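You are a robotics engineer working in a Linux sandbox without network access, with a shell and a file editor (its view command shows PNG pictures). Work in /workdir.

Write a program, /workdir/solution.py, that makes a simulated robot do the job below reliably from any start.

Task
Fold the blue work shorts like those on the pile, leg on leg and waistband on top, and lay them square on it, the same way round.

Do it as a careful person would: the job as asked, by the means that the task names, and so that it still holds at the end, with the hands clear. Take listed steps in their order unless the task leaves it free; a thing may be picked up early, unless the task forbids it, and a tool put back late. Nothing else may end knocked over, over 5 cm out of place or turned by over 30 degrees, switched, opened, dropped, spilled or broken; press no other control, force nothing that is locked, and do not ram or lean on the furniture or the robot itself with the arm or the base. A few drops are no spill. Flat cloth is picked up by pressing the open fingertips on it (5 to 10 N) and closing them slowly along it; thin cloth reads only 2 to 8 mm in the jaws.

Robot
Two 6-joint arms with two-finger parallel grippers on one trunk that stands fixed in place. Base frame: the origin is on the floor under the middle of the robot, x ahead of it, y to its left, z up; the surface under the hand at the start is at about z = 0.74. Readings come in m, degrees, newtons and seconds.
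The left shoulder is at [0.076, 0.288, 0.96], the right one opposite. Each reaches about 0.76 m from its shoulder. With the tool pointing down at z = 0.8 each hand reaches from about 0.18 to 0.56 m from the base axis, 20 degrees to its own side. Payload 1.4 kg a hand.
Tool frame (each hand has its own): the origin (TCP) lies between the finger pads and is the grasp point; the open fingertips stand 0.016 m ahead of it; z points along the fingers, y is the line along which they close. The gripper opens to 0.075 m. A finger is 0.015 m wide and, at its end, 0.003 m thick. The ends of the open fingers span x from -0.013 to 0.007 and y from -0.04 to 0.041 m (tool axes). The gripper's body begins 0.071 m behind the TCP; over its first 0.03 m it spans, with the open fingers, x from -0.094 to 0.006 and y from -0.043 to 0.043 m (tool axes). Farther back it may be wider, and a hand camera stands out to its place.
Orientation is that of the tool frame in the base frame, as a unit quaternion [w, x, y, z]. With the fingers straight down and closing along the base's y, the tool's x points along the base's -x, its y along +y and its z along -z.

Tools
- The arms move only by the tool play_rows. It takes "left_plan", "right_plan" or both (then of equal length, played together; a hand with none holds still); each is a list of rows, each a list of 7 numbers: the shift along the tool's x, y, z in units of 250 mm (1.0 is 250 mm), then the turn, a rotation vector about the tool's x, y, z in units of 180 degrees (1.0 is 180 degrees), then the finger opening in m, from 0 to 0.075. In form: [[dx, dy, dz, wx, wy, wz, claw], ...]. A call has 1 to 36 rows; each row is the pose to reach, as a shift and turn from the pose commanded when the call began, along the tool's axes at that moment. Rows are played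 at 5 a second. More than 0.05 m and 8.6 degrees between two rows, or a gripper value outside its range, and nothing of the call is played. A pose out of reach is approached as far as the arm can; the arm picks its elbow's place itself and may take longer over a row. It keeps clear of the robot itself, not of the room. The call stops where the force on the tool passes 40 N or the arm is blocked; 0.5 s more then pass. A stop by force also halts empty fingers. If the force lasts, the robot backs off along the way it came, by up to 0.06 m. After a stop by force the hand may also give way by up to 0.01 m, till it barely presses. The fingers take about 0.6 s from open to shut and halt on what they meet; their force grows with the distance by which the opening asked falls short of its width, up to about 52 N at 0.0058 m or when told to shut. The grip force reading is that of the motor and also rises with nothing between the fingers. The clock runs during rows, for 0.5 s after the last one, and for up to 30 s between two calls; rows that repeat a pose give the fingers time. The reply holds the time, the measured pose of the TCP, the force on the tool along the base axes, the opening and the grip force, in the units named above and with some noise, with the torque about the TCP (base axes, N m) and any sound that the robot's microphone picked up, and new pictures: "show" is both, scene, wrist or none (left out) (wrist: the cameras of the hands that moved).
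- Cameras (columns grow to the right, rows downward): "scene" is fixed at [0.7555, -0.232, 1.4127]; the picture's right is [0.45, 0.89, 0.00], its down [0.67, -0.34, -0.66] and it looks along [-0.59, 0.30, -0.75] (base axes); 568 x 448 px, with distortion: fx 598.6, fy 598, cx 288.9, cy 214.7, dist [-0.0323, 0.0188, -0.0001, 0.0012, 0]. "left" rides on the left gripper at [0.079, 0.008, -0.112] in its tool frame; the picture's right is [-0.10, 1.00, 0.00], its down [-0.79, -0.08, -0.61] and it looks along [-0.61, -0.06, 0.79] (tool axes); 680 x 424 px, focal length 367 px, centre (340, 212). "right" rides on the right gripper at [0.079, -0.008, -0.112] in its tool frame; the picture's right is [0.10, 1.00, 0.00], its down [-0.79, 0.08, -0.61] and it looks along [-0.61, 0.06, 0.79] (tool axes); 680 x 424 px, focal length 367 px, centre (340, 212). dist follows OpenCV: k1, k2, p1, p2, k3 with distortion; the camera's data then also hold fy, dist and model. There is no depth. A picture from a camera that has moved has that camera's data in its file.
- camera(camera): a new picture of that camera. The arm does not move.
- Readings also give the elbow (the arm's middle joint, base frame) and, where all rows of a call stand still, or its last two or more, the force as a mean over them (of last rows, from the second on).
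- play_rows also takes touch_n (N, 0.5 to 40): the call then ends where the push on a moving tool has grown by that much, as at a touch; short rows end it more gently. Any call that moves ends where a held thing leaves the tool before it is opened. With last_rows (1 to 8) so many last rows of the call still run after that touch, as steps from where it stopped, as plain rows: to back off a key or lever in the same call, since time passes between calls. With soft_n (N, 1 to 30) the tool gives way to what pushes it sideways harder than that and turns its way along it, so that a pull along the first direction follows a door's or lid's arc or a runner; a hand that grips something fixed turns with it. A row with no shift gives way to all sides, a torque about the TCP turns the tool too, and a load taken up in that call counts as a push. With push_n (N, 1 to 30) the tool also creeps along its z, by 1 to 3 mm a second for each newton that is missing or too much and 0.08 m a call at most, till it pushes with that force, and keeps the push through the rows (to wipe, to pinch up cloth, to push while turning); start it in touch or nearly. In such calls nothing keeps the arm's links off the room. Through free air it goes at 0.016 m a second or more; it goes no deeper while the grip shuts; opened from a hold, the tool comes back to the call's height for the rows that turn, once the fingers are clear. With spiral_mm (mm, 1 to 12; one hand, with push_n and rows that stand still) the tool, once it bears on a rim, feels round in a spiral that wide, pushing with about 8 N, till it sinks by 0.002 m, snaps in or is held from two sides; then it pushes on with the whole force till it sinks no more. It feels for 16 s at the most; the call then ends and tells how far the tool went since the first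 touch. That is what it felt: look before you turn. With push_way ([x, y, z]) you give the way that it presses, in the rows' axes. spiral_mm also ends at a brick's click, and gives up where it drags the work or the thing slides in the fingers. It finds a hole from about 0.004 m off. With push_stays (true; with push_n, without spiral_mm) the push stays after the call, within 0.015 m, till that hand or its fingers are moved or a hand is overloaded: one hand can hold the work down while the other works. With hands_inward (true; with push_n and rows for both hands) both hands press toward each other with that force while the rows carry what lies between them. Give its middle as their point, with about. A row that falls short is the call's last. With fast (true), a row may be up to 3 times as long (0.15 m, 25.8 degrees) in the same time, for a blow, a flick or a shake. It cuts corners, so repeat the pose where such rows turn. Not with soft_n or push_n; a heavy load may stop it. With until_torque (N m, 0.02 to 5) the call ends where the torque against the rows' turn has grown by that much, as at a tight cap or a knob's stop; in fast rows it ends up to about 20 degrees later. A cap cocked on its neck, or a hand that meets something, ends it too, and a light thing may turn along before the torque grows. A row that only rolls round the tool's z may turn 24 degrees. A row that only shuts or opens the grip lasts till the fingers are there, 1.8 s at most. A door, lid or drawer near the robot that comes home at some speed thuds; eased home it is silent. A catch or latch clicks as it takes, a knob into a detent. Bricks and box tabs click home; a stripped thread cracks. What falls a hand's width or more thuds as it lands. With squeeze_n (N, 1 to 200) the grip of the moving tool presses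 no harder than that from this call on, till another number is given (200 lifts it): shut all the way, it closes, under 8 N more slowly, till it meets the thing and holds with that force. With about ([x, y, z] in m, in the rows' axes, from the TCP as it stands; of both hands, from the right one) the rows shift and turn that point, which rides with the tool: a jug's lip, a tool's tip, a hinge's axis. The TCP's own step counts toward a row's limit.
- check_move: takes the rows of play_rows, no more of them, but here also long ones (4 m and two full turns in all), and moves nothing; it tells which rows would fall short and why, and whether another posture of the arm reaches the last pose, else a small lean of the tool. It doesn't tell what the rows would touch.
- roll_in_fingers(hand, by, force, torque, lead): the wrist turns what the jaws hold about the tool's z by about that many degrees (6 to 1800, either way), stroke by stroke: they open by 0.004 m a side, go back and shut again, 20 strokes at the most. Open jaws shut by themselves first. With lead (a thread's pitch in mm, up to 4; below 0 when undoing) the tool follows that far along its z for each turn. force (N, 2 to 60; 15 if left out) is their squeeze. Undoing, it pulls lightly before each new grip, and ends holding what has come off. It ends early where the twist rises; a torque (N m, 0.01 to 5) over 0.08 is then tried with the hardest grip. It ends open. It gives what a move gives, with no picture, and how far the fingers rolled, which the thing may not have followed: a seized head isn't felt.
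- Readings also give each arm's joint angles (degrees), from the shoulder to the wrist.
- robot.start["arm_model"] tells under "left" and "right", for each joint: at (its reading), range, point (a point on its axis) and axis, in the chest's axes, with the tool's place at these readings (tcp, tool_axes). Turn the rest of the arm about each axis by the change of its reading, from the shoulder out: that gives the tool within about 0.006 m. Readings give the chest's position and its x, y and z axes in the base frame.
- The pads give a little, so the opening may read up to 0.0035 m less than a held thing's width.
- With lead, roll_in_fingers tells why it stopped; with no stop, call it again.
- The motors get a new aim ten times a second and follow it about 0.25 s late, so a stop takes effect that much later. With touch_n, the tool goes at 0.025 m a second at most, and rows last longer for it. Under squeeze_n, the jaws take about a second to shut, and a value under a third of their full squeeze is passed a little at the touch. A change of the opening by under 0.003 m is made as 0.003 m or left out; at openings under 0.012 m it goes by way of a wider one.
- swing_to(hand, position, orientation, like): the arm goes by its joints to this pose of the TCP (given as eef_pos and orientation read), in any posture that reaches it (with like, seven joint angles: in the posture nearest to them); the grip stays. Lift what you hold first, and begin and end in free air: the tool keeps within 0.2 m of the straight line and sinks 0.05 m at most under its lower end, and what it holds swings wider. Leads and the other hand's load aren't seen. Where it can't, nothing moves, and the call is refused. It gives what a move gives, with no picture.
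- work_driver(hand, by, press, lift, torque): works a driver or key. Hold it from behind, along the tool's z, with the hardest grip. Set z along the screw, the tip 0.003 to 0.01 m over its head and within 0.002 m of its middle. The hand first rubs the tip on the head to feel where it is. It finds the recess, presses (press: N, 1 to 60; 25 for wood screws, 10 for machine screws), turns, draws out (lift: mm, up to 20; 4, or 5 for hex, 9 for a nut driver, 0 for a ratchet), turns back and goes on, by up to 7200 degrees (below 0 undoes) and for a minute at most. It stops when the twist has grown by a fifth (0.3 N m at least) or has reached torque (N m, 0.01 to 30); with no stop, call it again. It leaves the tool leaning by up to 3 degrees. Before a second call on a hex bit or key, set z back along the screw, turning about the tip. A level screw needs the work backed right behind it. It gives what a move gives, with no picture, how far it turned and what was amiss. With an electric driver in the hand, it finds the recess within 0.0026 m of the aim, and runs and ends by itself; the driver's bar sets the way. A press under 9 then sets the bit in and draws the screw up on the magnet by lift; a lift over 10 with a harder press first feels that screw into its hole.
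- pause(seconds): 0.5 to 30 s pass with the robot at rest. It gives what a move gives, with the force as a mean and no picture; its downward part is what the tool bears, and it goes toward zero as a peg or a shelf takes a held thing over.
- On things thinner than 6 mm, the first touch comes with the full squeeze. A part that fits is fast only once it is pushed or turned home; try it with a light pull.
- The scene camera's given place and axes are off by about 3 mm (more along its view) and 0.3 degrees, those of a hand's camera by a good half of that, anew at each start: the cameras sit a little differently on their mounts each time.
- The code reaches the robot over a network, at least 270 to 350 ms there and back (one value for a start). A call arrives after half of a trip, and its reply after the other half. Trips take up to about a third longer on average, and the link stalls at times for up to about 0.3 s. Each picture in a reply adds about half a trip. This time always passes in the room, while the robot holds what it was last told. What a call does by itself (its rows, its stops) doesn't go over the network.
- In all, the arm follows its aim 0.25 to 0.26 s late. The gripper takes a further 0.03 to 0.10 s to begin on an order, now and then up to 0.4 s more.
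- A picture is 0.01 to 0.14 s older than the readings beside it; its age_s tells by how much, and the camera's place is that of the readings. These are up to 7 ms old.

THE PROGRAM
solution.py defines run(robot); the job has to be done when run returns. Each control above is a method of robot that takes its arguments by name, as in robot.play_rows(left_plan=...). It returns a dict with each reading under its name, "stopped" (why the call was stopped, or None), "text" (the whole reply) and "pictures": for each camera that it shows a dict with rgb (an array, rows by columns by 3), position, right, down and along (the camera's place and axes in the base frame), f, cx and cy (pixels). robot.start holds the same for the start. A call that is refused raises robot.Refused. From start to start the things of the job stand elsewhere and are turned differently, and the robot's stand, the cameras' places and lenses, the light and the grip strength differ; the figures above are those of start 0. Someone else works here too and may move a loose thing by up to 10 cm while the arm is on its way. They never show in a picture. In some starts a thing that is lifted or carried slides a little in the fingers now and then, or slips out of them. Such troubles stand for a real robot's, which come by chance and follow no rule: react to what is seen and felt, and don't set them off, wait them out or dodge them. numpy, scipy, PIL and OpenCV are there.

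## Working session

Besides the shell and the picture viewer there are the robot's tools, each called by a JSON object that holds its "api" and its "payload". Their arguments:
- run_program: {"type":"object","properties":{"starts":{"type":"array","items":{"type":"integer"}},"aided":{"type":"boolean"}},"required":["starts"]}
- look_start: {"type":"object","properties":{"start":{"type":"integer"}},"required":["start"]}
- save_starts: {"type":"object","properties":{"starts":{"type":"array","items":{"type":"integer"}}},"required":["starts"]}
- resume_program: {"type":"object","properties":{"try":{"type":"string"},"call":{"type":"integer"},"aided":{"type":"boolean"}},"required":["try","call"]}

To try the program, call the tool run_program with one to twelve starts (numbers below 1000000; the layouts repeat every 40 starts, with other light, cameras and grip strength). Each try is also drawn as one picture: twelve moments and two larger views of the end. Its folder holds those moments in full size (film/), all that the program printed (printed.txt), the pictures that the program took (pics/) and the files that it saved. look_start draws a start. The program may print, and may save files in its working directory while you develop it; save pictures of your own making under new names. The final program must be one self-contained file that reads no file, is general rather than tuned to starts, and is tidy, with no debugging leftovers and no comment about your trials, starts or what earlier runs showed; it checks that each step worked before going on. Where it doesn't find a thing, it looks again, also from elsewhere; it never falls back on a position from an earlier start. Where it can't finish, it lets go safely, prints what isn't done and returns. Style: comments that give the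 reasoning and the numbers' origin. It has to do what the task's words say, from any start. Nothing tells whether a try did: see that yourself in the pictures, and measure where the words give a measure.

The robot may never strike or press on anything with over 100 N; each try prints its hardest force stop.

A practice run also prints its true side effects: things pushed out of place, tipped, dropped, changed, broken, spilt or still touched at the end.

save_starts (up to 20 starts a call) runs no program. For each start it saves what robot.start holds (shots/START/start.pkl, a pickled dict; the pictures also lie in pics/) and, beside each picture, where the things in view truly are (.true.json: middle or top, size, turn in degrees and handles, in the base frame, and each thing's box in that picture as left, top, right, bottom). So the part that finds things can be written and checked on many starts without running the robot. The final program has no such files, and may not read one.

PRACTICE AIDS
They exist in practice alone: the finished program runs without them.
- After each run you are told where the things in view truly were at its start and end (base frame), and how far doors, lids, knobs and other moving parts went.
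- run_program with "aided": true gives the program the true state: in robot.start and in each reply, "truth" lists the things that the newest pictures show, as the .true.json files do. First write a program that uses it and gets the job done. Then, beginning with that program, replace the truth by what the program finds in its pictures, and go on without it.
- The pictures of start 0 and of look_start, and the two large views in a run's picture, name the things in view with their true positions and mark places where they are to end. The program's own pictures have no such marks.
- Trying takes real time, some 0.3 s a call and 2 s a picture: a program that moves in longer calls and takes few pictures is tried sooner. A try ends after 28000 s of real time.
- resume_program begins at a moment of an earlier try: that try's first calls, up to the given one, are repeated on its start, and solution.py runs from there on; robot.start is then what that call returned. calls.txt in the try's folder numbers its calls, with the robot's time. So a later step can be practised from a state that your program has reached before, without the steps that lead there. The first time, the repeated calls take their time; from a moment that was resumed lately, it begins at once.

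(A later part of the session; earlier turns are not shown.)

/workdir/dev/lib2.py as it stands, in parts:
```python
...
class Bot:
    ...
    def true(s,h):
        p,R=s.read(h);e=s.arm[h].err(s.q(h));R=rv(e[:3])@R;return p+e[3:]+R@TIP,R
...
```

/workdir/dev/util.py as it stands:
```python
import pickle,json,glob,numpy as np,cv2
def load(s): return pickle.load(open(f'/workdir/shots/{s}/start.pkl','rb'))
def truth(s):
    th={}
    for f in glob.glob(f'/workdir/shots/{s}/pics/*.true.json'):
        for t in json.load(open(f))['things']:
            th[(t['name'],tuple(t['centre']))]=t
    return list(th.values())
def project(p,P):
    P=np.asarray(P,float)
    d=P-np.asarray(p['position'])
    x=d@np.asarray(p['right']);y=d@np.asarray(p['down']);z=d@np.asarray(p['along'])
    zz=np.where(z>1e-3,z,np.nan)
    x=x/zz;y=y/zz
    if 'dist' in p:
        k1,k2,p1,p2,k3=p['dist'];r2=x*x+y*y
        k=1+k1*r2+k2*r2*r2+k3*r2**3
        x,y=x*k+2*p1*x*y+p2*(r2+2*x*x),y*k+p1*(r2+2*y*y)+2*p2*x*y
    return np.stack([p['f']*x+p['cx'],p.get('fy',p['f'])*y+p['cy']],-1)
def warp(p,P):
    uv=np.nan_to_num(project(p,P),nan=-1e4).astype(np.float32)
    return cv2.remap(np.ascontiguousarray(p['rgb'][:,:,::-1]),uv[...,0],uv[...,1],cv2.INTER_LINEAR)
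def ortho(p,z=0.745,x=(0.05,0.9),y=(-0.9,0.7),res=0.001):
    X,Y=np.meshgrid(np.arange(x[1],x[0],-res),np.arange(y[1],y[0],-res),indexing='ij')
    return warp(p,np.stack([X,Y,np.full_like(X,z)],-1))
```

View /workdir/runs/009_start0/film.png

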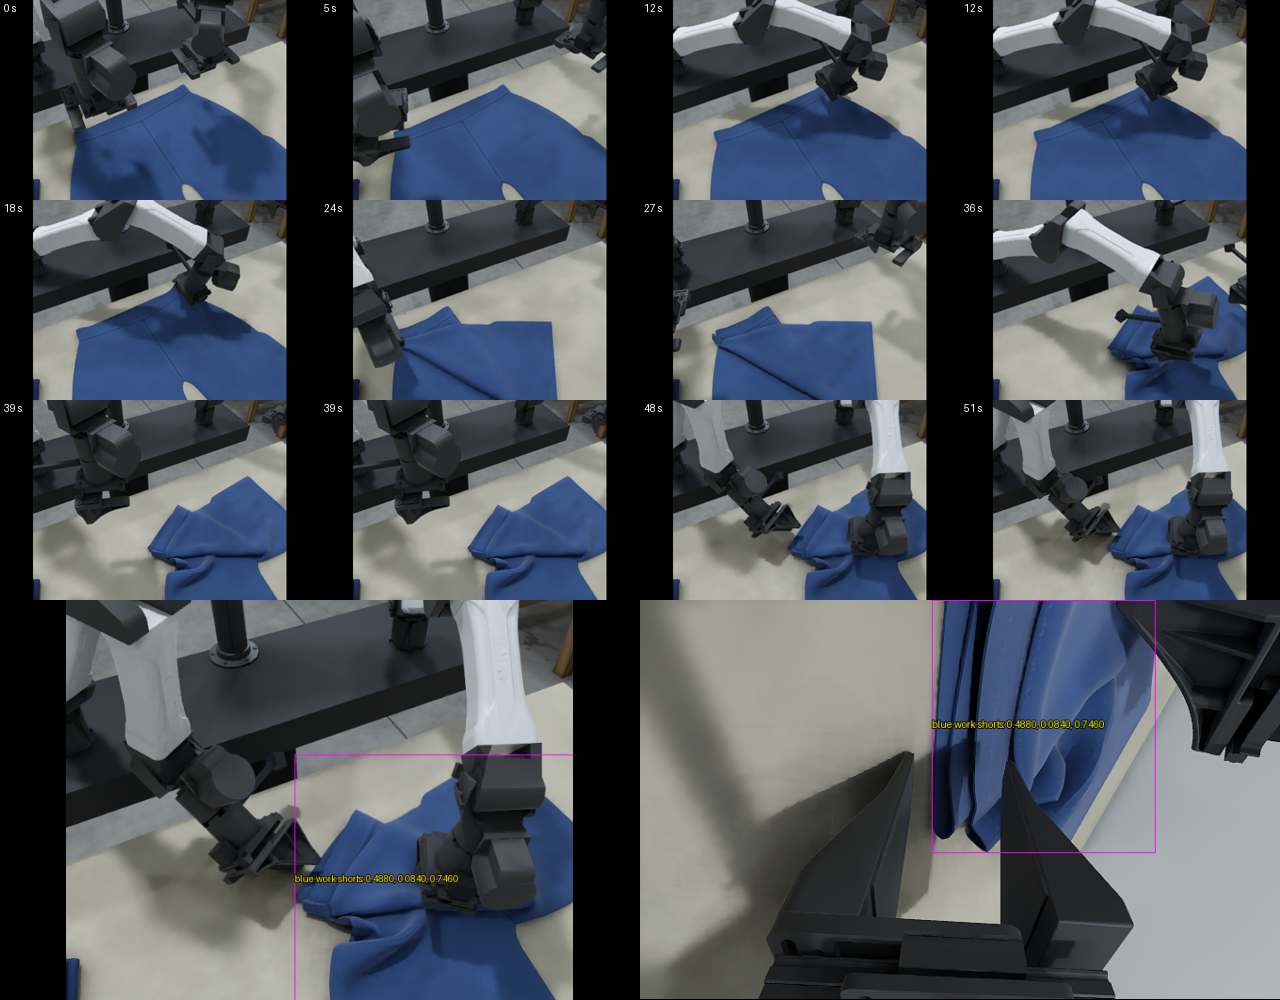

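```bash
cd /workdir/runs; cat 009_start0/calls.txt; cat 009_start0/log.txt | cut -c1-230 | head -40
```

```text
1 1.8 s play_rows
2 5.2 s play_rows
3 8.2 s play_rows
4 11.9 s play_rows
5 14.1 s play_rows
6 16.4 s play_rows
7 18.0 s play_rows
8 22.3 s play_rows
9 24.5 s play_rows
10 27.3 s play_rows
11 30.4 s play_rows
12 36.4 s play_rows
13 39.3 s play_rows
14 43.1 s play_rows
15 48.1 s play_rows
16 50.5 s play_rows
[1.8|3] survey |l [222 198 985] e[2 1 1] r0 F[ 2 -2 1] g75.0 q[ 24 -3 104 86 87 24] |r [ 223 -243 984] e[3 1 0] r0 F[0 0 0] g75.0 q[ 14 -6 107 86 88 14]
[5.2|7] survey |l [417 256 954] e[-3 0 0] r0 F[-2 0 -1] g75.0 q[ 13 24 78 78 90 -62] |r [ 418 -303 954] e[-2 1 0] r0 F[-2 0 -1] g75.0 q[ 6 22 80 78 90 -69]
[8.2|11] survey |l [498 197 865] e[-2 0 1] r0 F[-1 -1 1] g75.0 q[13 44 65 63 90 3] |r [ 498 -245 866] e[-2 -2 2] r0 F[-2 0 1] g75.0 q[ 7 42 68 62 90 -3]
cal left [ 0.783  1.197 -0.402  1.186  2.226 -0.605 -0.163 -0.07  -0.012] [-4.074  0.66  -1.545] [0.991 0.861 0.997 1.   ]
cal right [-0.232  0.141  0.143 -0.503 -0.381 -1.237 -0.033 -0.181 -0.014] [-0.773  0.434 -1.369] [0.643 0.715 1.    0.864]
[11.9|15] over |l [300 420 951] e[0 0 1] r0 F[1 0 0] g75.0 q[-21 -3 109 72 85 -94] |r [243 111 796] e[-1 -1 2] r0 F[ 3 2 -1] g40.5 q[56 71 37 85 75 51]
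[14.1|29] press |r [246 114 747] e[1 2 0] r1 F[-2 -2 8] g40.5 q[56 76 38 78 75 51]
[16.4|50] pinch |r [247 105 747] e[ 1 12 1] r2 F[1 4 9] g4.2 q[55 70 51 70 74 50]
[18.0|68] lift |r [243 94 771] e[-3 2 -5] r0 F[ 2 4 -1] g4.2 q[55 67 50 76 75 50]
     T HR(728 -349 744) HL(669 293 742) WL(223 92 762) WR(244 -253 750) N(232 -62 742) top 0.782 open 0.99
[22.3|105] fold |r [ 274 -235 755] e[4 4 1] r1 F[-3 1 3] g4.2 q[ 13 36 116 47 87 9]
     T HR(728 -349 744) HL(429 192 744) WL(255 -234 752) WR(244 -253 749) N(235 -81 762) top 0.772 open 0.72
[24.5|125] rel |r [ 272 -288 822] e[-1 1 -2] r0 F[0 0 0] g30.2 q[ 4 26 114 61 90 1]
     T HR(728 -349 744) HL(420 184 743) WL(264 -264 769) WR(244 -254 748) N(235 -82 761) top 0.769 open 0.72
[27.3|134] half |l [381 212 949] e[ 1 1 -1] r0 F[-3 2 -2] g75.0 q[ 19 16 89 72 86 -50] |r [ 380 -369 948] e[ 0 0 -2] r0 F[-3 0 -2] g75.0 q[ -6 13 93 74 88 -75]
     T HR(728 -349 744) HL(420 184 743) WL(264 -263 769) WR(244 -254 748) N(235 -82 761) top 0.769 open 0.72
[30.4|137] overS |l [530 36 806] e[2 0 3] r1 F[-7 4 0] g39.7 q[28 63 42 57 88 0] |r [ 389 -225 801] e[ 2 -1 1] r1 F[ 1 -1 0] g40.1 q[ 13 32 102 46 90 1]
     T HR(728 -349 744) HL(420 184 743) WL(264 -263 769) WR(244 -254 748) N(235 -82 761) top 0.769 open 0.72
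[36.4|220] turn |l [434 326 786] e[-2 -3 -4] r0 F[ 3 0 -1] g39.7 q[-5 40 91 48 88 1] |r [500 35 788] e[ 0 -4 -5] r1 F[ 7 4 -1] g40.1 q[38 68 40 56 91 1]
     T HR(755 -150 745) HL(284 357 744) WL(414 -86 767) WR(391 -87 749) N(299 63 758) top 0.779 open 0.68
band [0.299 0.063 0.74 ] 33.52217724675869
[39.3|228] turned |l [360 381 948] e[ 0 1 -2] r0 F[ 0 -1 -1] g74.7 q[-10 8 98 71 85 -78] |r [ 361 -199 949] e[ 1 1 -1] r0 F[1 0 0] g74.9 q[ 23 14 92 72 88 -46]
     T HR(755 -150 745) HL(284 357 744) WL(414 -85 767) WR(391 -87 749) N(299 63 758) top 0.779 open 0.68
[43.1|238] hold |l [441 87 743] e[ 1 2 -5] r1 F[4 0 2] g20.3 q[23 58 69 52 74 -6]
     T HR(755 -150 745) HL(284 357 744) WL(414 -86 767) WR(391 -87 749) N(299 63 759) top 0.779 open 0.68
[48.1|307] overC |r [363 -43 779] e[0 1 1] r0 F[-1 1 2] g39.5 q[ 35 29 153 -53 91 92]
     T HR(755 -150 745) HL(284 357 744) WL(414 -86 767) WR(391 -87 749) N(299 63 759) top 0.778 open 0.68
STOP stopped in row 8 (right hand): the force on the tool passed its limit at 40 N (the reading []
[50.5|332] scoop |r [362 -45 758] e[0 0 0] r0 F[-1 0 -1] g39.5 q[ 34 35 152 -56 90 92]
     T HR(755 -150 745) HL(284 357 744) WL(414 -86 767) WR(391 -87 749) N(299 63 758) top 0.778 open 0.68
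stopped scoop
```

```bash
cd /workdir/dev; ls -t e*.py; for f in e3.py e4.py e5.py; do echo "=== $f"; grep -n "^def \|^    *[a-z_]*={" $f | cut -c1-220; done; ls ../runs | tr '\n' ' '; cat mont.py
```

```text
e6.py
e5.py
e4.py
e3.py
e2.py
e1.py
=== e3.py
1:def centre_lift(b,G,ang,mode):
20:def edge_test(b,G,ang):
30:def ply_test(b,G,ang):
41:def standard(b,G,ang):
52:def run(robot):
=== e4.py
1:def waist_fold(b,G,ang,inset=0.0,op=0.05,mode='S',xw=0.34,yr=-0.08):
23:def grip_ori(s,yaw,out,hinge):
26:def band_grip(b,op=0.06,depth=0.02,hinge=8,drift=0.0):
36:def tips(b,h):
38:def hang_fold(b,R,roll=0,xh=0.54,yc=-0.03):
52:def stiff(b,G):
60:def pile_push(b):
68:def run(robot):
=== e5.py
1:def Gat(o,ang): 
3:def slide(b,G,ang,o,f=3,pts=((0.33,0.19),(0.30,-0.10))):
14:def fold_corner(b,G,ang,inset=0.02,op=0.04,hgt=0.6,over=0.0):
23:def fold_centre(b,G,ang,op=0.075,u=0.03,hgt=0.21,to=0.17,force=8):
31:def look(b,tag,x=0.36,y=0.0):
33:def grip_ori(s,yaw,out,hinge):
36:def band_grip(b,op=0.05,depth=0.03,hinge=5,yaw=60,out=22,ins=0.03):
47:def hang_fold(b,R,roll=0,xh=0.52,yc=-0.0,spin=0):
61:def run(robot):
002_start1 004_start9 005_start0 005_start4 005_start6 005_start9 006_start2 006_start20 006_start27 006_start6 006_start9 007_start0 007_start11 007_start13 007_start16 007_start2 007_start3 007_start5 007_start6 007_start7 007_start9 008_start0 008_start11 008_start13 008_start2 008_start3 008_start5 008_start6 008_start7 009_start0 009_start11 009_start13 009_start2 009_start3 009_start5 009_start6 009_start7 009_start9 import sys,glob,cv2,numpy as np,os,pickle
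def img(f):
    return pickle.load(open(f,'rb'))['rgb'][:,:,::-1].copy() if f.endswith('.pkl') else cv2.imread(f)
def mont(files,out,cols=3,w=640):
    ims=[]
    for f in files:
        im=img(f);h=int(w*424/680)
        if not f.endswith('_s.pkl') and f.endswith('.pkl'): im=im[::-1,::-1].copy()
        s=min(w/im.shape[1],h/im.shape[0])
        im=cv2.resize(im,None,fx=s,fy=s,interpolation=cv2.INTER_AREA);c=np.zeros((h,w,3),np.uint8);c[:im.shape[0],:im.shape[1]]=im[:h,:w]
        cv2.putText(c,f.split('start')[1].split('/')[0]+' '+os.path.basename(f)[1:-4],(4,14),0,0.5,(0,255,255),1,cv2.LINE_AA);ims.append(c)
    while len(ims)%cols: ims.append(ims[0]*0)
    cv2.imwrite(out,np.vstack([np.hstack(ims[i:i+cols]) for i in range(0,len(ims),cols)]),[cv2.IMWRITE_JPEG_QUALITY,90])
if __name__=='__main__':
    # mont.py RUN starts cols width tag...
    run=sys.argv[1];cols=int(sys.argv[3]);w=int(sys.argv[4]);fs=[]
    ds=sorted(glob.glob(f'/workdir/runs/{run}_*'),key=lambda d:int(d.split('start')[1].split('_')[0])) if sys.argv[2]=='all' else [glob.glob(f'/workdir/runs/{run}_*start{s}')[0] for s in sys.argv[2].split(',')]
    for d in ds:
        for a in sys.argv[5:]: fs+=sorted(glob.glob(f'{d}/s???_{a}.pkl'))
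    mont(fs,'/workdir/pics/m.jpg',cols,w)
```

```bash
cd /workdir/dev; cat e5.py | sed -n 23,75p; python3 - <<'E'
import cv2,numpy as np,glob
ims=[]
for s in (0,2,3,5,6,7,11,13):
    im=cv2.imread(f'/workdir/runs/008_start{s}/film.png')[:600]
    ims.append(cv2.resize(im,None,fx=0.62,fy=0.62,interpolation=cv2.INTER_AREA))
cv2.imwrite('/workdir/pics/m.jpg',np.vstack([np.hstack(ims[i:i+2]) for i in range(0,8,2)]))
E
ls /workdir/runs/008_start0/film
```

```text
def fold_centre(b,G,ang,op=0.075,u=0.03,hgt=0.21,to=0.17,force=8):
    R=ori(ang,-5);p=G(u,0);arm=b.arm['left']
    b.go('over',left=(on(p,R,op,0.05),R,op),right=VIEW,show='both')
    b.pinch(left=(p,R,op,ZERO),force=force,n=8)
    W=[G(u+0.02,-0.04,0.12),G(u+0.04,-0.05,hgt)];b.go('high',step=0.03,left=[(p,arm.reach(p,R)) for p in W],show='both');b.snap('right')
    W=[G(u+0.03,0.03,hgt*0.7),G(u,to-0.04,0.05),G(u,to,0.016)];b.go('fold',step=0.03,left=[(p,arm.reach(p,R)) for p in W],show='both');b.snap('right')
    p=b.goal['left'][0];v=G(0,1)-G(0,0)
    b.go('relL',step=0.025,left=[(p+0.012*v,None,0.03),(),(p+0.05*v+A(0,0,0.004),),(p+0.05*v+A(0,0,0.07),)])
def look(b,tag,x=0.36,y=0.0):
    b.go(tag,left=(A(x,y+0.28,0.95),ori(-80,3),0.075),right=(A(x,y-0.3,0.95),ori(80,3),0.075),show='both')
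def grip_ori(s,yaw,out,hinge):
    y=s*yaw;R=ori(y,-out if yaw>0 else out)
    return R@rv([np.radians(hinge)*np.sign(R[0,1]*1)*-np.sign(R[0,1])*np.sign(R[0,1])*-1*0,0,0]) if 0 else lean(hinge,np.degrees(np.arctan2(*(R[:2,1]*np.sign(R[0,1]))[::-1])))@R
def band_grip(b,op=0.05,depth=0.03,hinge=5,yaw=60,out=22,ins=0.03):
    t=shorts(b);c=np.array(t['own_corners']);n=np.array(t['neck']);r=(c[2]+c[3])/2;r[0]=max(c[2][0],c[3][0]);r[1]=max(c[2][1],c[3][1])
    n=n+A(0.008,0,0);v=n-r;v[2]=0;v/=np.linalg.norm(v);u=A(v[1],-v[0],0);a=np.degrees(np.arctan2(u[1],u[0]))
    if abs(a)>35 or np.linalg.norm(n-r)<0.13: raise Stop('bad band')
    P={'left':n-ins*v+depth*u,'right':r+ins*v+depth*u}
    for dy in (0,-10,-20):
        R={h:Rz(a)@grip_ori(s,yaw+dy*np.sign(yaw),out,hinge) for h,s in SIDE.items()}
        if b.free((yaw,dy),**{h:[(on(P[h],R[h],op,0.06)+A(0,0.04*s,0),R[h],op),(on(P[h],R[h],op,0.0),)] for h,s in SIDE.items()}): break
    b.go('over2',**{h:(on(P[h],R[h],op,0.06)+A(0,0.02*s,0),R[h],op) for h,s in SIDE.items()},show='both',must=True)
    b.pinch(thick=0.005,**{h:(P[h],R[h],op,ZERO) for h in HANDS})
    return {h:Rz(-a)@R[h] for h in HANDS}
def hang_fold(b,R,roll=0,xh=0.52,yc=-0.0,spin=0):
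    l,r=b.goal['left'][0],b.goal['right'][0];D=np.linalg.norm(l-r)+0.005;log('D',D);m=(l+r)/2
    def two(x,z,f,roll=0,y=yc,k=0):
        Q=rv([np.radians(roll),0,0]);o={}
        for h,s in SIDE.items():
            Rh=Q@lean(f,0)@R[h]@rv([0,0,-np.radians(s*spin*k)]);o[h]=(A(x,y,TZ+z)+Q@A(0,s*D/2,0),Rh)
        return o
    def run(W,tag,**kw): b.go(tag,**{h:[w[h] for w in W] for h in HANDS},**kw)
    run([two(m[0]+0.04,0.15,10,0,m[1]),two(0.44,0.3,40,roll/2)],'up1',step=0.04,show='both')
    run([two(xh,0.48,80,roll)],'hang',step=0.04,hold=4,show='both')
    run([two(xh,0.45,78,roll),two(xh-0.1,0.36,50,roll/2,k=0.3),two(xh-0.22,0.23,20,k=0.5)],'lay',step=0.03,show='both')
    run([two(xh-0.14,0.20,15,k=0.7),two(xh-0.02,0.10,20,k=1),two(xh+0.02,0.025,20,k=1)],'fold2',step=0.03,show='both')
    b.go('rel2',step=0.02,**{h:[(b.goal[h][0]+A(0.012,0,0),None,0.03),(),(b.goal[h][0]+A(0.03,0,0.005),),(b.goal[h][0]+A(0.03,0.03*s,0.08),)] for h,s in SIDE.items()})
    look(b,'end',0.4,yc)
def run(robot):
    k=which(robot);b=Bot(robot);G,ang=survey(b)
    C,M=fold_corner,fold_centre
    V={0:(3,C,dict(),dict(),0),3:(4,C,dict(hgt=0.3),dict(yaw=-135,out=25),8),5:(2,C,dict(hgt=0.9,inset=0.012),dict(op=0.07,depth=0.035),8),
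       7:(3,M,dict(),dict(),8),11:(5,M,dict(op=0.06,force=10),dict(op=0.06,depth=0.02,hinge=10),0),13:(3,M,dict(u=0.05,hgt=0.17),dict(yaw=-135,out=25),8),
       6:(3,C,dict(inset=0.025,hgt=0.45,over=0.01),dict(op=0.06,depth=0.02,hinge=10),4),2:(3,M,dict(u=0.02,hgt=0.25,to=0.2),dict(op=0.07,depth=0.035),4)}[k]
    try:
        G,ang=slide(b,G,ang,(0.29,0.08 if V[1] is C else -0.04),V[0]);V[1](b,G,ang,**V[2]);look(b,'half')
        R=band_grip(b,**V[3]);hang_fold(b,R,V[4],spin=70 if V[3].get('yaw',60)<0 else 0)
    except Stop as e: log('stopped',e)
00_0s.png
01_5s.png
02_19s.png
03_26s.png
04_30s.png
05_37s.png
06_54s.png
07_59s.png
08_62s.png
09_66s.png
10_77s.png
11_78s.png
```

View /workdir/pics/m.jpg

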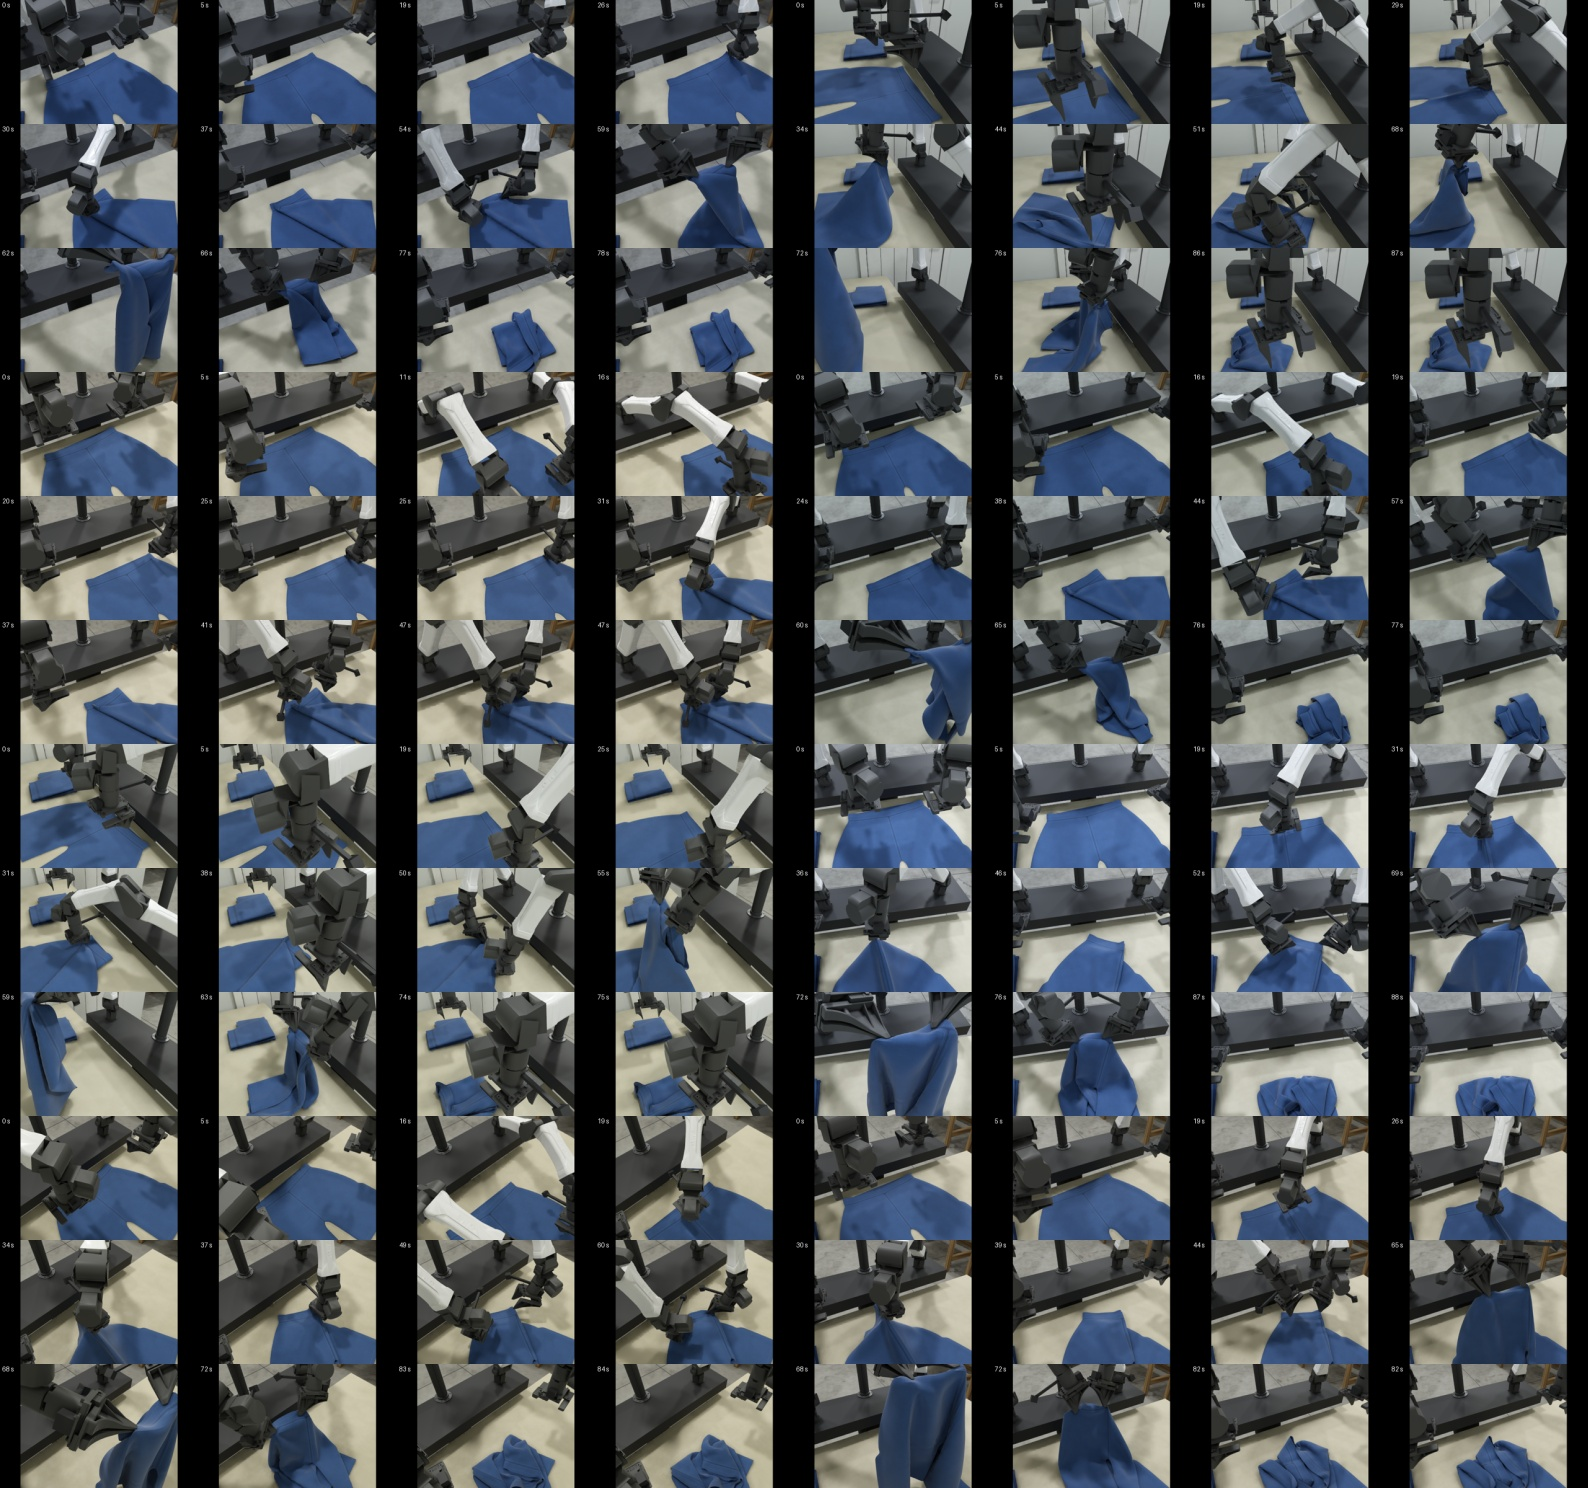

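```bash
cd /workdir/runs; for s in 7 2 13; do grep -E "overS|slide|^at|over |rel |overH" 009_start$s/log.txt | cut -c1-200; done; cd ../dev; python3 - <<'E'
import cv2,numpy as np,glob
ims=[]
for s in (7,11,13,2):
    im=cv2.imread(f'/workdir/runs/009_start{s}/film.png')[:600]
    ims.append(cv2.resize(im,None,fx=0.66,fy=0.66,interpolation=cv2.INTER_AREA))
cv2.imwrite('/workdir/pics/m.jpg',np.vstack([np.hstack(ims[i:i+2]) for i in range(0,4,2)]))
E
```

```text
[10.2|15] overS |l [443 197 802] e[2 4 2] r1 F[2 0 0] g50.2 q[14 43 82 57 88 -1] |r [ 440 -197 803] e[2 0 3] r1 F[ 2 0 -1] g50.6 q[15 42 83 55 89 0]
[15.2|63] slide |l [475 437 786] e[ 0 -3 -4] r0 F[-1 -1 -1] g50.2 q[-19 55 64 63 87 -1] |r [444 48 784] e[-1 -2 -8] r1 F[-4 -4 -1] g50.6 q[42 70 34 68 89 -1]
at [0.21  0.155 0.74 ] 4.944575129854611
[18.9|69] over |l [215 333 792] e[-2 1 -1] r1 F[ 1 1 -1] g41.3 q[-10 22 129 52 89 -5] |r [ 300 -417 948] e[ 0 3 -2] r1 F[ 0 1 -1] g73.1 q[-20 -2 109 74 86 -95]
[32.0|204] rel |l [253 -66 819] e[ 2 2 -5] r0 F[ 1 -1 -1] g29.8 q[50 54 64 76 72 53]
[36.2|209] overH |l [397 367 795] e[-3 0 0] r1 F[-1 1 0] g38.7 q[ -2 17 130 16 116 52]
[10.3|13] overS |l [447 192 804] e[ 6 -2 4] r1 F[ 3 -2 1] g49.6 q[16 44 80 56 90 0] |r [ 442 -199 805] e[ 4 -2 5] r1 F[2 0 1] g50.5 q[15 43 83 56 90 0]
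[15.4|68] slide |l [476 437 785] e[ 1 -3 -5] r1 F[ 0 0 -2] g49.6 q[-18 56 63 62 90 0] |r [446 44 783] e[ 1 -6 -8] r1 F[-4 -4 0] g50.5 q[42 71 34 69 90 -1]
at [0.212 0.14  0.74 ] 6.709836807756931
[19.1|75] over |l [212 319 793] e[-1 2 0] r0 F[ 1 1 -1] g40.6 q[ -7 20 131 49 90 0] |r [ 303 -417 948] e[ 3 3 -2] r0 F[-2 0 -2] g74.5 q[-19 -1 109 74 87 -94]
[32.2|197] rel |l [260 -79 821] e[ 0 3 -3] r1 F[ 0 1 -1] g29.6 q[51 58 57 77 73 55]
[36.5|201] overH |l [394 367 796] e[-3 -1 0] r1 F[-3 0 0] g38.6 q[ -1 17 130 16 120 56]
[10.2|13] overS |l [441 194 802] e[0 0 2] r0 F[-2 1 0] g50.0 q[16 43 82 53 90 -2] |r [ 442 -198 803] e[4 0 3] r1 F[3 1 0] g50.3 q[15 43 82 56 90 2]
[15.3|64] slide |l [474 439 785] e[-1 -1 -5] r1 F[-1 -1 -1] g50.0 q[-18 55 64 59 90 -3] |r [443 45 784] e[-2 -5 -7] r1 F[ 3 2 -1] g50.3 q[42 71 33 70 90 2]
at [0.236 0.061 0.74 ] 17.823942343642955
[19.0|74] over |l [203 237 793] e[ 0 1 -1] r0 F[0 1 0] g41.0 q[ 8 17 135 44 81 22] |r [ 301 -418 947] e[ 1 2 -3] r0 F[-1 0 -2] g75.0 q[-20 -1 109 74 87 -92]
[31.6|189] rel |l [ 324 -145 818] e[-2 1 -6] r1 F[ 3 -4 -2] g29.6 q[47 70 37 71 62 59]
[36.3|193] overH |l [443 284 796] e[-2 1 0] r1 F[-2 2 0] g38.8 q[ 13 27 113 27 123 69]
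```

View /workdir/pics/m.jpg

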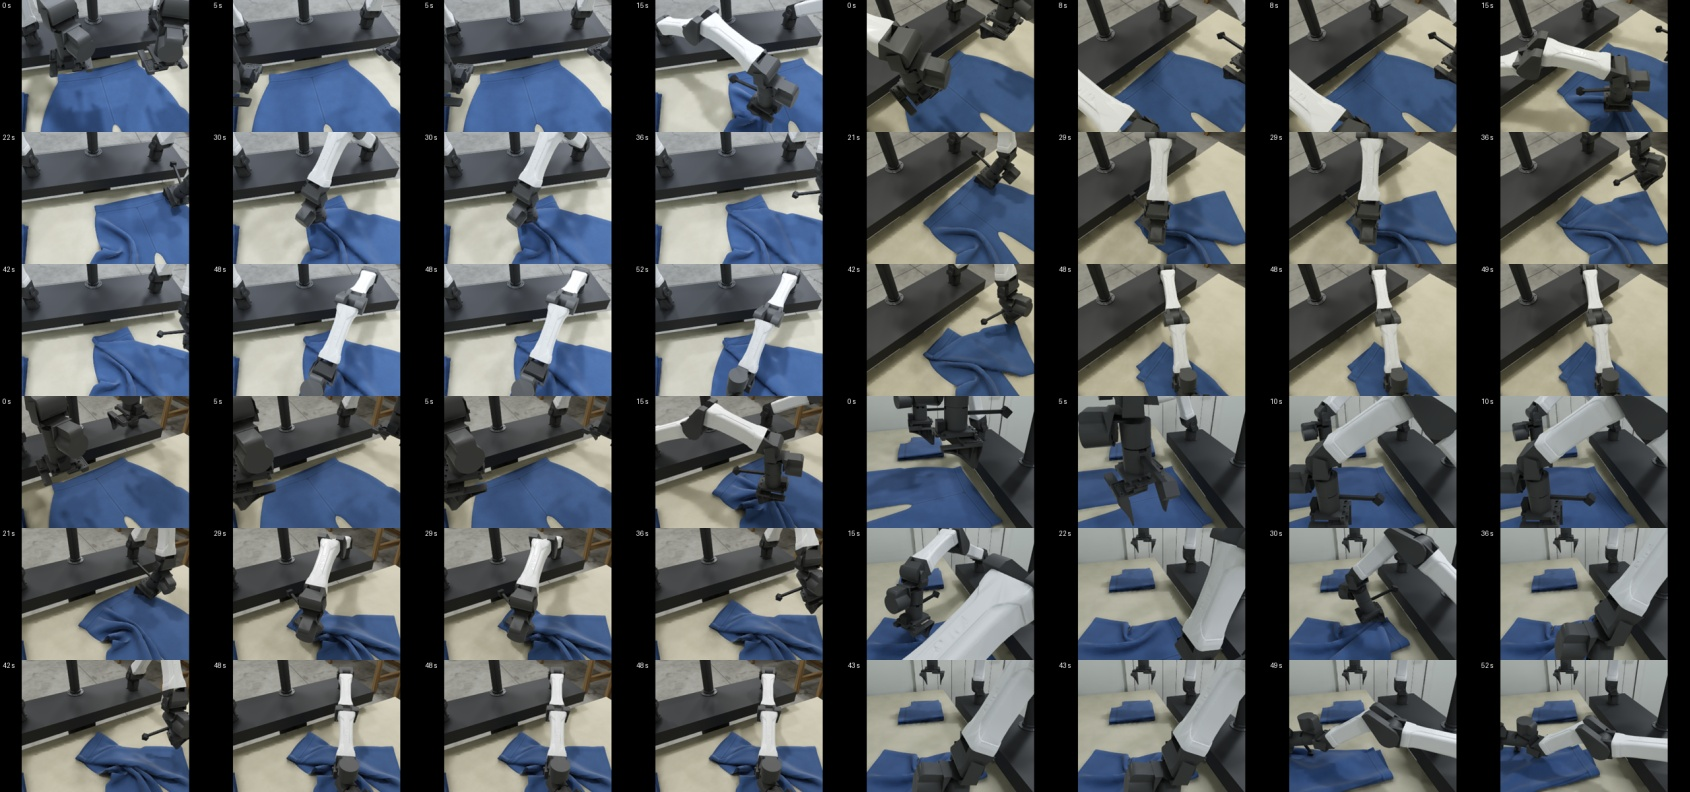

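```bash
cd /workdir/dev; cat pattern.txt | cut -c1-1500; cat ov.py; grep -o "CAMS.\{0,200\}" consts.txt | head -1; python3 - <<'E'
import pickle,json,glob
for s in range(40):
    f=glob.glob(f'/workdir/shots/{s}/pics/*scene*.true.json')
    t=json.load(open(f[0]))
    t=t if isinstance(t,list) else t.get('things',t)
    x=[a for a in t if 'own_corners' in a][0]
    print(s,x['neck'][:2],end='; ')
E
```

```text
PATTERN=np.array([[479.5, 310.6, 7.2], [474.0, 312.7, 6.6], [379.5, 305.4, 4.0], [315.2, 298.5, 3.7], [304.6, 294.3, 3.5], [294.0, 285.6, 3.5], [286.6, 282.1, 3.7], [260.8, 280.7, 3.9], [226.7, 274.2, 4.4], [185.9, 263.0, 4.7], [157.1, 252.7, 4.8], [94.9, 225.1, 4.7], [44.3, 196.9, 4.9], [35.0, 195.1, 5.1], [6.9, 195.7, 6.4], [3.3, 194.2, 6.6], [1.6, 191.4, 6.7], [0.9, 182.7, 5.9], [2.5, 148.1, 2.5], [2.1, -181.5, 9.1], [-2.8, -190.2, 7.8], [-1.7, -193.6, 8.3], [10.4, -197.4, 9.6], [43.9, -200.6, 5.9], [67.5, -215.2, 5.3], [106.5, -235.7, 5.2], [144.2, -252.6, 5.1], [179.3, -266.0, 4.9], [233.9, -281.0, 4.2], [267.6, -286.5, 3.8], [287.3, -287.4, 3.6], [304.3, -299.5, 3.5], [312.0, -303.0, 3.4], [470.7, -318.0, 6.5], [475.4, -317.7, 6.9], [479.8, -315.3, 6.9], [482.2, -308.1, 6.9], [479.8, -277.0, 4.3], [479.9, -56.0, 5.0], [477.9, -39.0, 3.3], [474.1, -36.5, 2.8], [402.7, -29.9, 2.5], [319.0, -19.8, 2.6], [300.7, -13.0, 2.4], [294.7, -7.8, 2.1], [292.4, -1.7, 1.7], [296.8, 5.2, 1.9], [316.9, 13.8, 2.3], [460.1, 30.3, 2.2], [468.2, 28.8, 3.0], [473.7, 31.2, 3.6], [478.5, 36.6, 4.3], [481.2, 45.8, 4.5], [480.0, 88.1, 4.3], [480.7, 268.0, 4.0], [483.0, 298.0, 7.1], [481.8, 306.5, 7.1]])/1000
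import sys,glob,pickle,cv2,numpy as np
from util import project
def fingers(p):
    im=p['rgb'].astype(float);t=(im[...,2]-im[...,0])/(im.sum(2)*2/3+8)
    return ((np.abs(t)<0.1)&(im.max(2)<95)).astype(np.uint8)
def ov(files,x=(0.12,0.86),y=(-0.45,0.45),res=0.002,z=0.748):
    X,Y=np.meshgrid(np.arange(x[1],x[0],-res),np.arange(y[1],y[0],-res),indexing='ij');P=np.stack([X,Y,np.full_like(X,z)],-1)
    best=np.zeros(X.shape);out=np.zeros(X.shape+(3,),np.uint8)
    for f in files:
        p=pickle.load(open(f,'rb'));t=p['true'];uv=np.nan_to_num(project(t,P),nan=-1e4).astype(np.float32)
        im=cv2.remap(np.ascontiguousarray(p['rgb'][:,:,::-1]),uv[...,0],uv[...,1],cv2.INTER_LINEAR)
        m=cv2.dilate(cv2.morphologyEx(fingers(p),cv2.MORPH_OPEN,np.ones((5,5))),np.ones((7,7)))
        ok=cv2.remap((1-0.95*m).astype(np.float32),uv[...,0],uv[...,1],cv2.INTER_NEAREST)
        d=P-t['position'];r=np.linalg.norm(d,axis=-1);w=ok*t['f']*np.abs(d[...,2])/r**2
        k=w>best;out[k]=im[k];best[k]=w[k]
    for v in np.arange(-1,1.01,0.1):
        r=int((x[1]-v)/res);c=int((y[1]-v)/res)
        if 0<=r<out.shape[0]: out[r,:8]=255;cv2.putText(out,f'{v:.1f}',(9,r+4),0,0.35,(0,0,255),1)
        if 0<=c<out.shape[1]: out[-8:,c]=255;cv2.putText(out,f'{v:.1f}',(c-10,out.shape[0]-10),0,0.35,(0,0,255),1)
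    return out
def dirs(run,which):
    ds=sorted(glob.glob(f'/workdir/runs/{run}_*'),key=lambda d:int(d.split('start')[1].split('_')[0]))
    return ds if which=='all' else [glob.glob(f'/workdir/runs/{run}_*start{s}')[0] for s in which.split(',')]
def grid(ims,cols,out='/workdir/pics/m.jpg'):
    h=max(i.shape[0] for i in ims);w=max(i.shape[1] for i in ims);ims=[np.pad(i,((0,h-i.shape[0]+2),(0,w-i.shape[1]+2),(0,0))) for i in ims]
    while len(ims)%cols: ims.append(ims[0]*0)
    cv2.imwrite(out,np.vstack([np.hstack(ims[i:i+cols]) for i in range(0,len(ims),cols)]),[cv2.IMWRITE_JPEG_QUALITY,90])
if __name__=='__main__':
    # ov.py RUN starts cols x0,x1,y0,y1,res[,z] tag...
    a=list(map(float,sys.argv[4].split(',')));ims=[]
    for d in dirs(sys.argv[1],sys.argv[2]):
        for tag in sys.argv[5:]:
            fs=sorted(glob.glob(f'{d}/s???_{tag}_?.pkl' if '_' not in tag else f'{d}/s???_{tag}.pkl'));im=ov(fs,a[0:2],a[2:4],*a[4:])
            im=np.clip(255*(im/255.)**0.8,0,255).astype(np.uint8)
            cv2.putText(im,d.split('start')[1]+' '+tag,(30,14),0,0.5,(0,255,255),1,cv2.LINE_AA);ims.append(im)
    grid(ims,int(sys.argv[3]))
CAMS={0: [0.7555, -0.232, 1.4127], 1: [0.4045, -0.463, 1.2572], 2: [0.4606, 0.5437, 1.2472], 3: [0.7337, -0.2835, 1.3886], 4: [0.4949, -0.4308, 1.3885], 5: [0.7251, -0.1928, 1.4084], 6: [0.5762, 0.4464, 1
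0 [0.235, -0.067]; 1 [0.185, 0.083]; 2 [0.185, -0.017]; 3 [0.185, -0.117]; 4 [0.185, -0.017]; 5 [0.185, -0.067]; 6 [0.185, -0.017]; 7 [0.185, -0.017]; 8 [0.235, 0.033]; 9 [0.185, -0.017]; 10 [0.185, -0.117]; 11 [0.185, 0.033]; 12 [0.185, 0.033]; 13 [0.185, -0.017]; 14 [0.235, 0.083]; 15 [0.185, -0.067]; 16 [0.185, -0.017]; 17 [0.185, -0.017]; 18 [0.202, 0.037]; 19 [0.235, -0.117]; 20 [0.185, -0.017]; 21 [0.185, -0.117]; 22 [0.185, -0.117]; 23 [0.185, -0.017]; 24 [0.185, -0.017]; 25 [0.185, -0.017]; 26 [0.185, -0.017]; 27 [0.185, -0.017]; 28 [0.235, -0.067]; 29 [0.235, -0.067]; 30 [0.185, -0.017]; 31 [0.185, -0.067]; 32 [0.185, 0.083]; 33 [0.185, -0.017]; 34 [0.185, 0.033]; 35 [0.235, -0.117]; 36 [0.235, -0.117]; 37 [0.185, 0.083]; 38 [0.185, 0.033]; 39 [0.235, 0.083]; 
```

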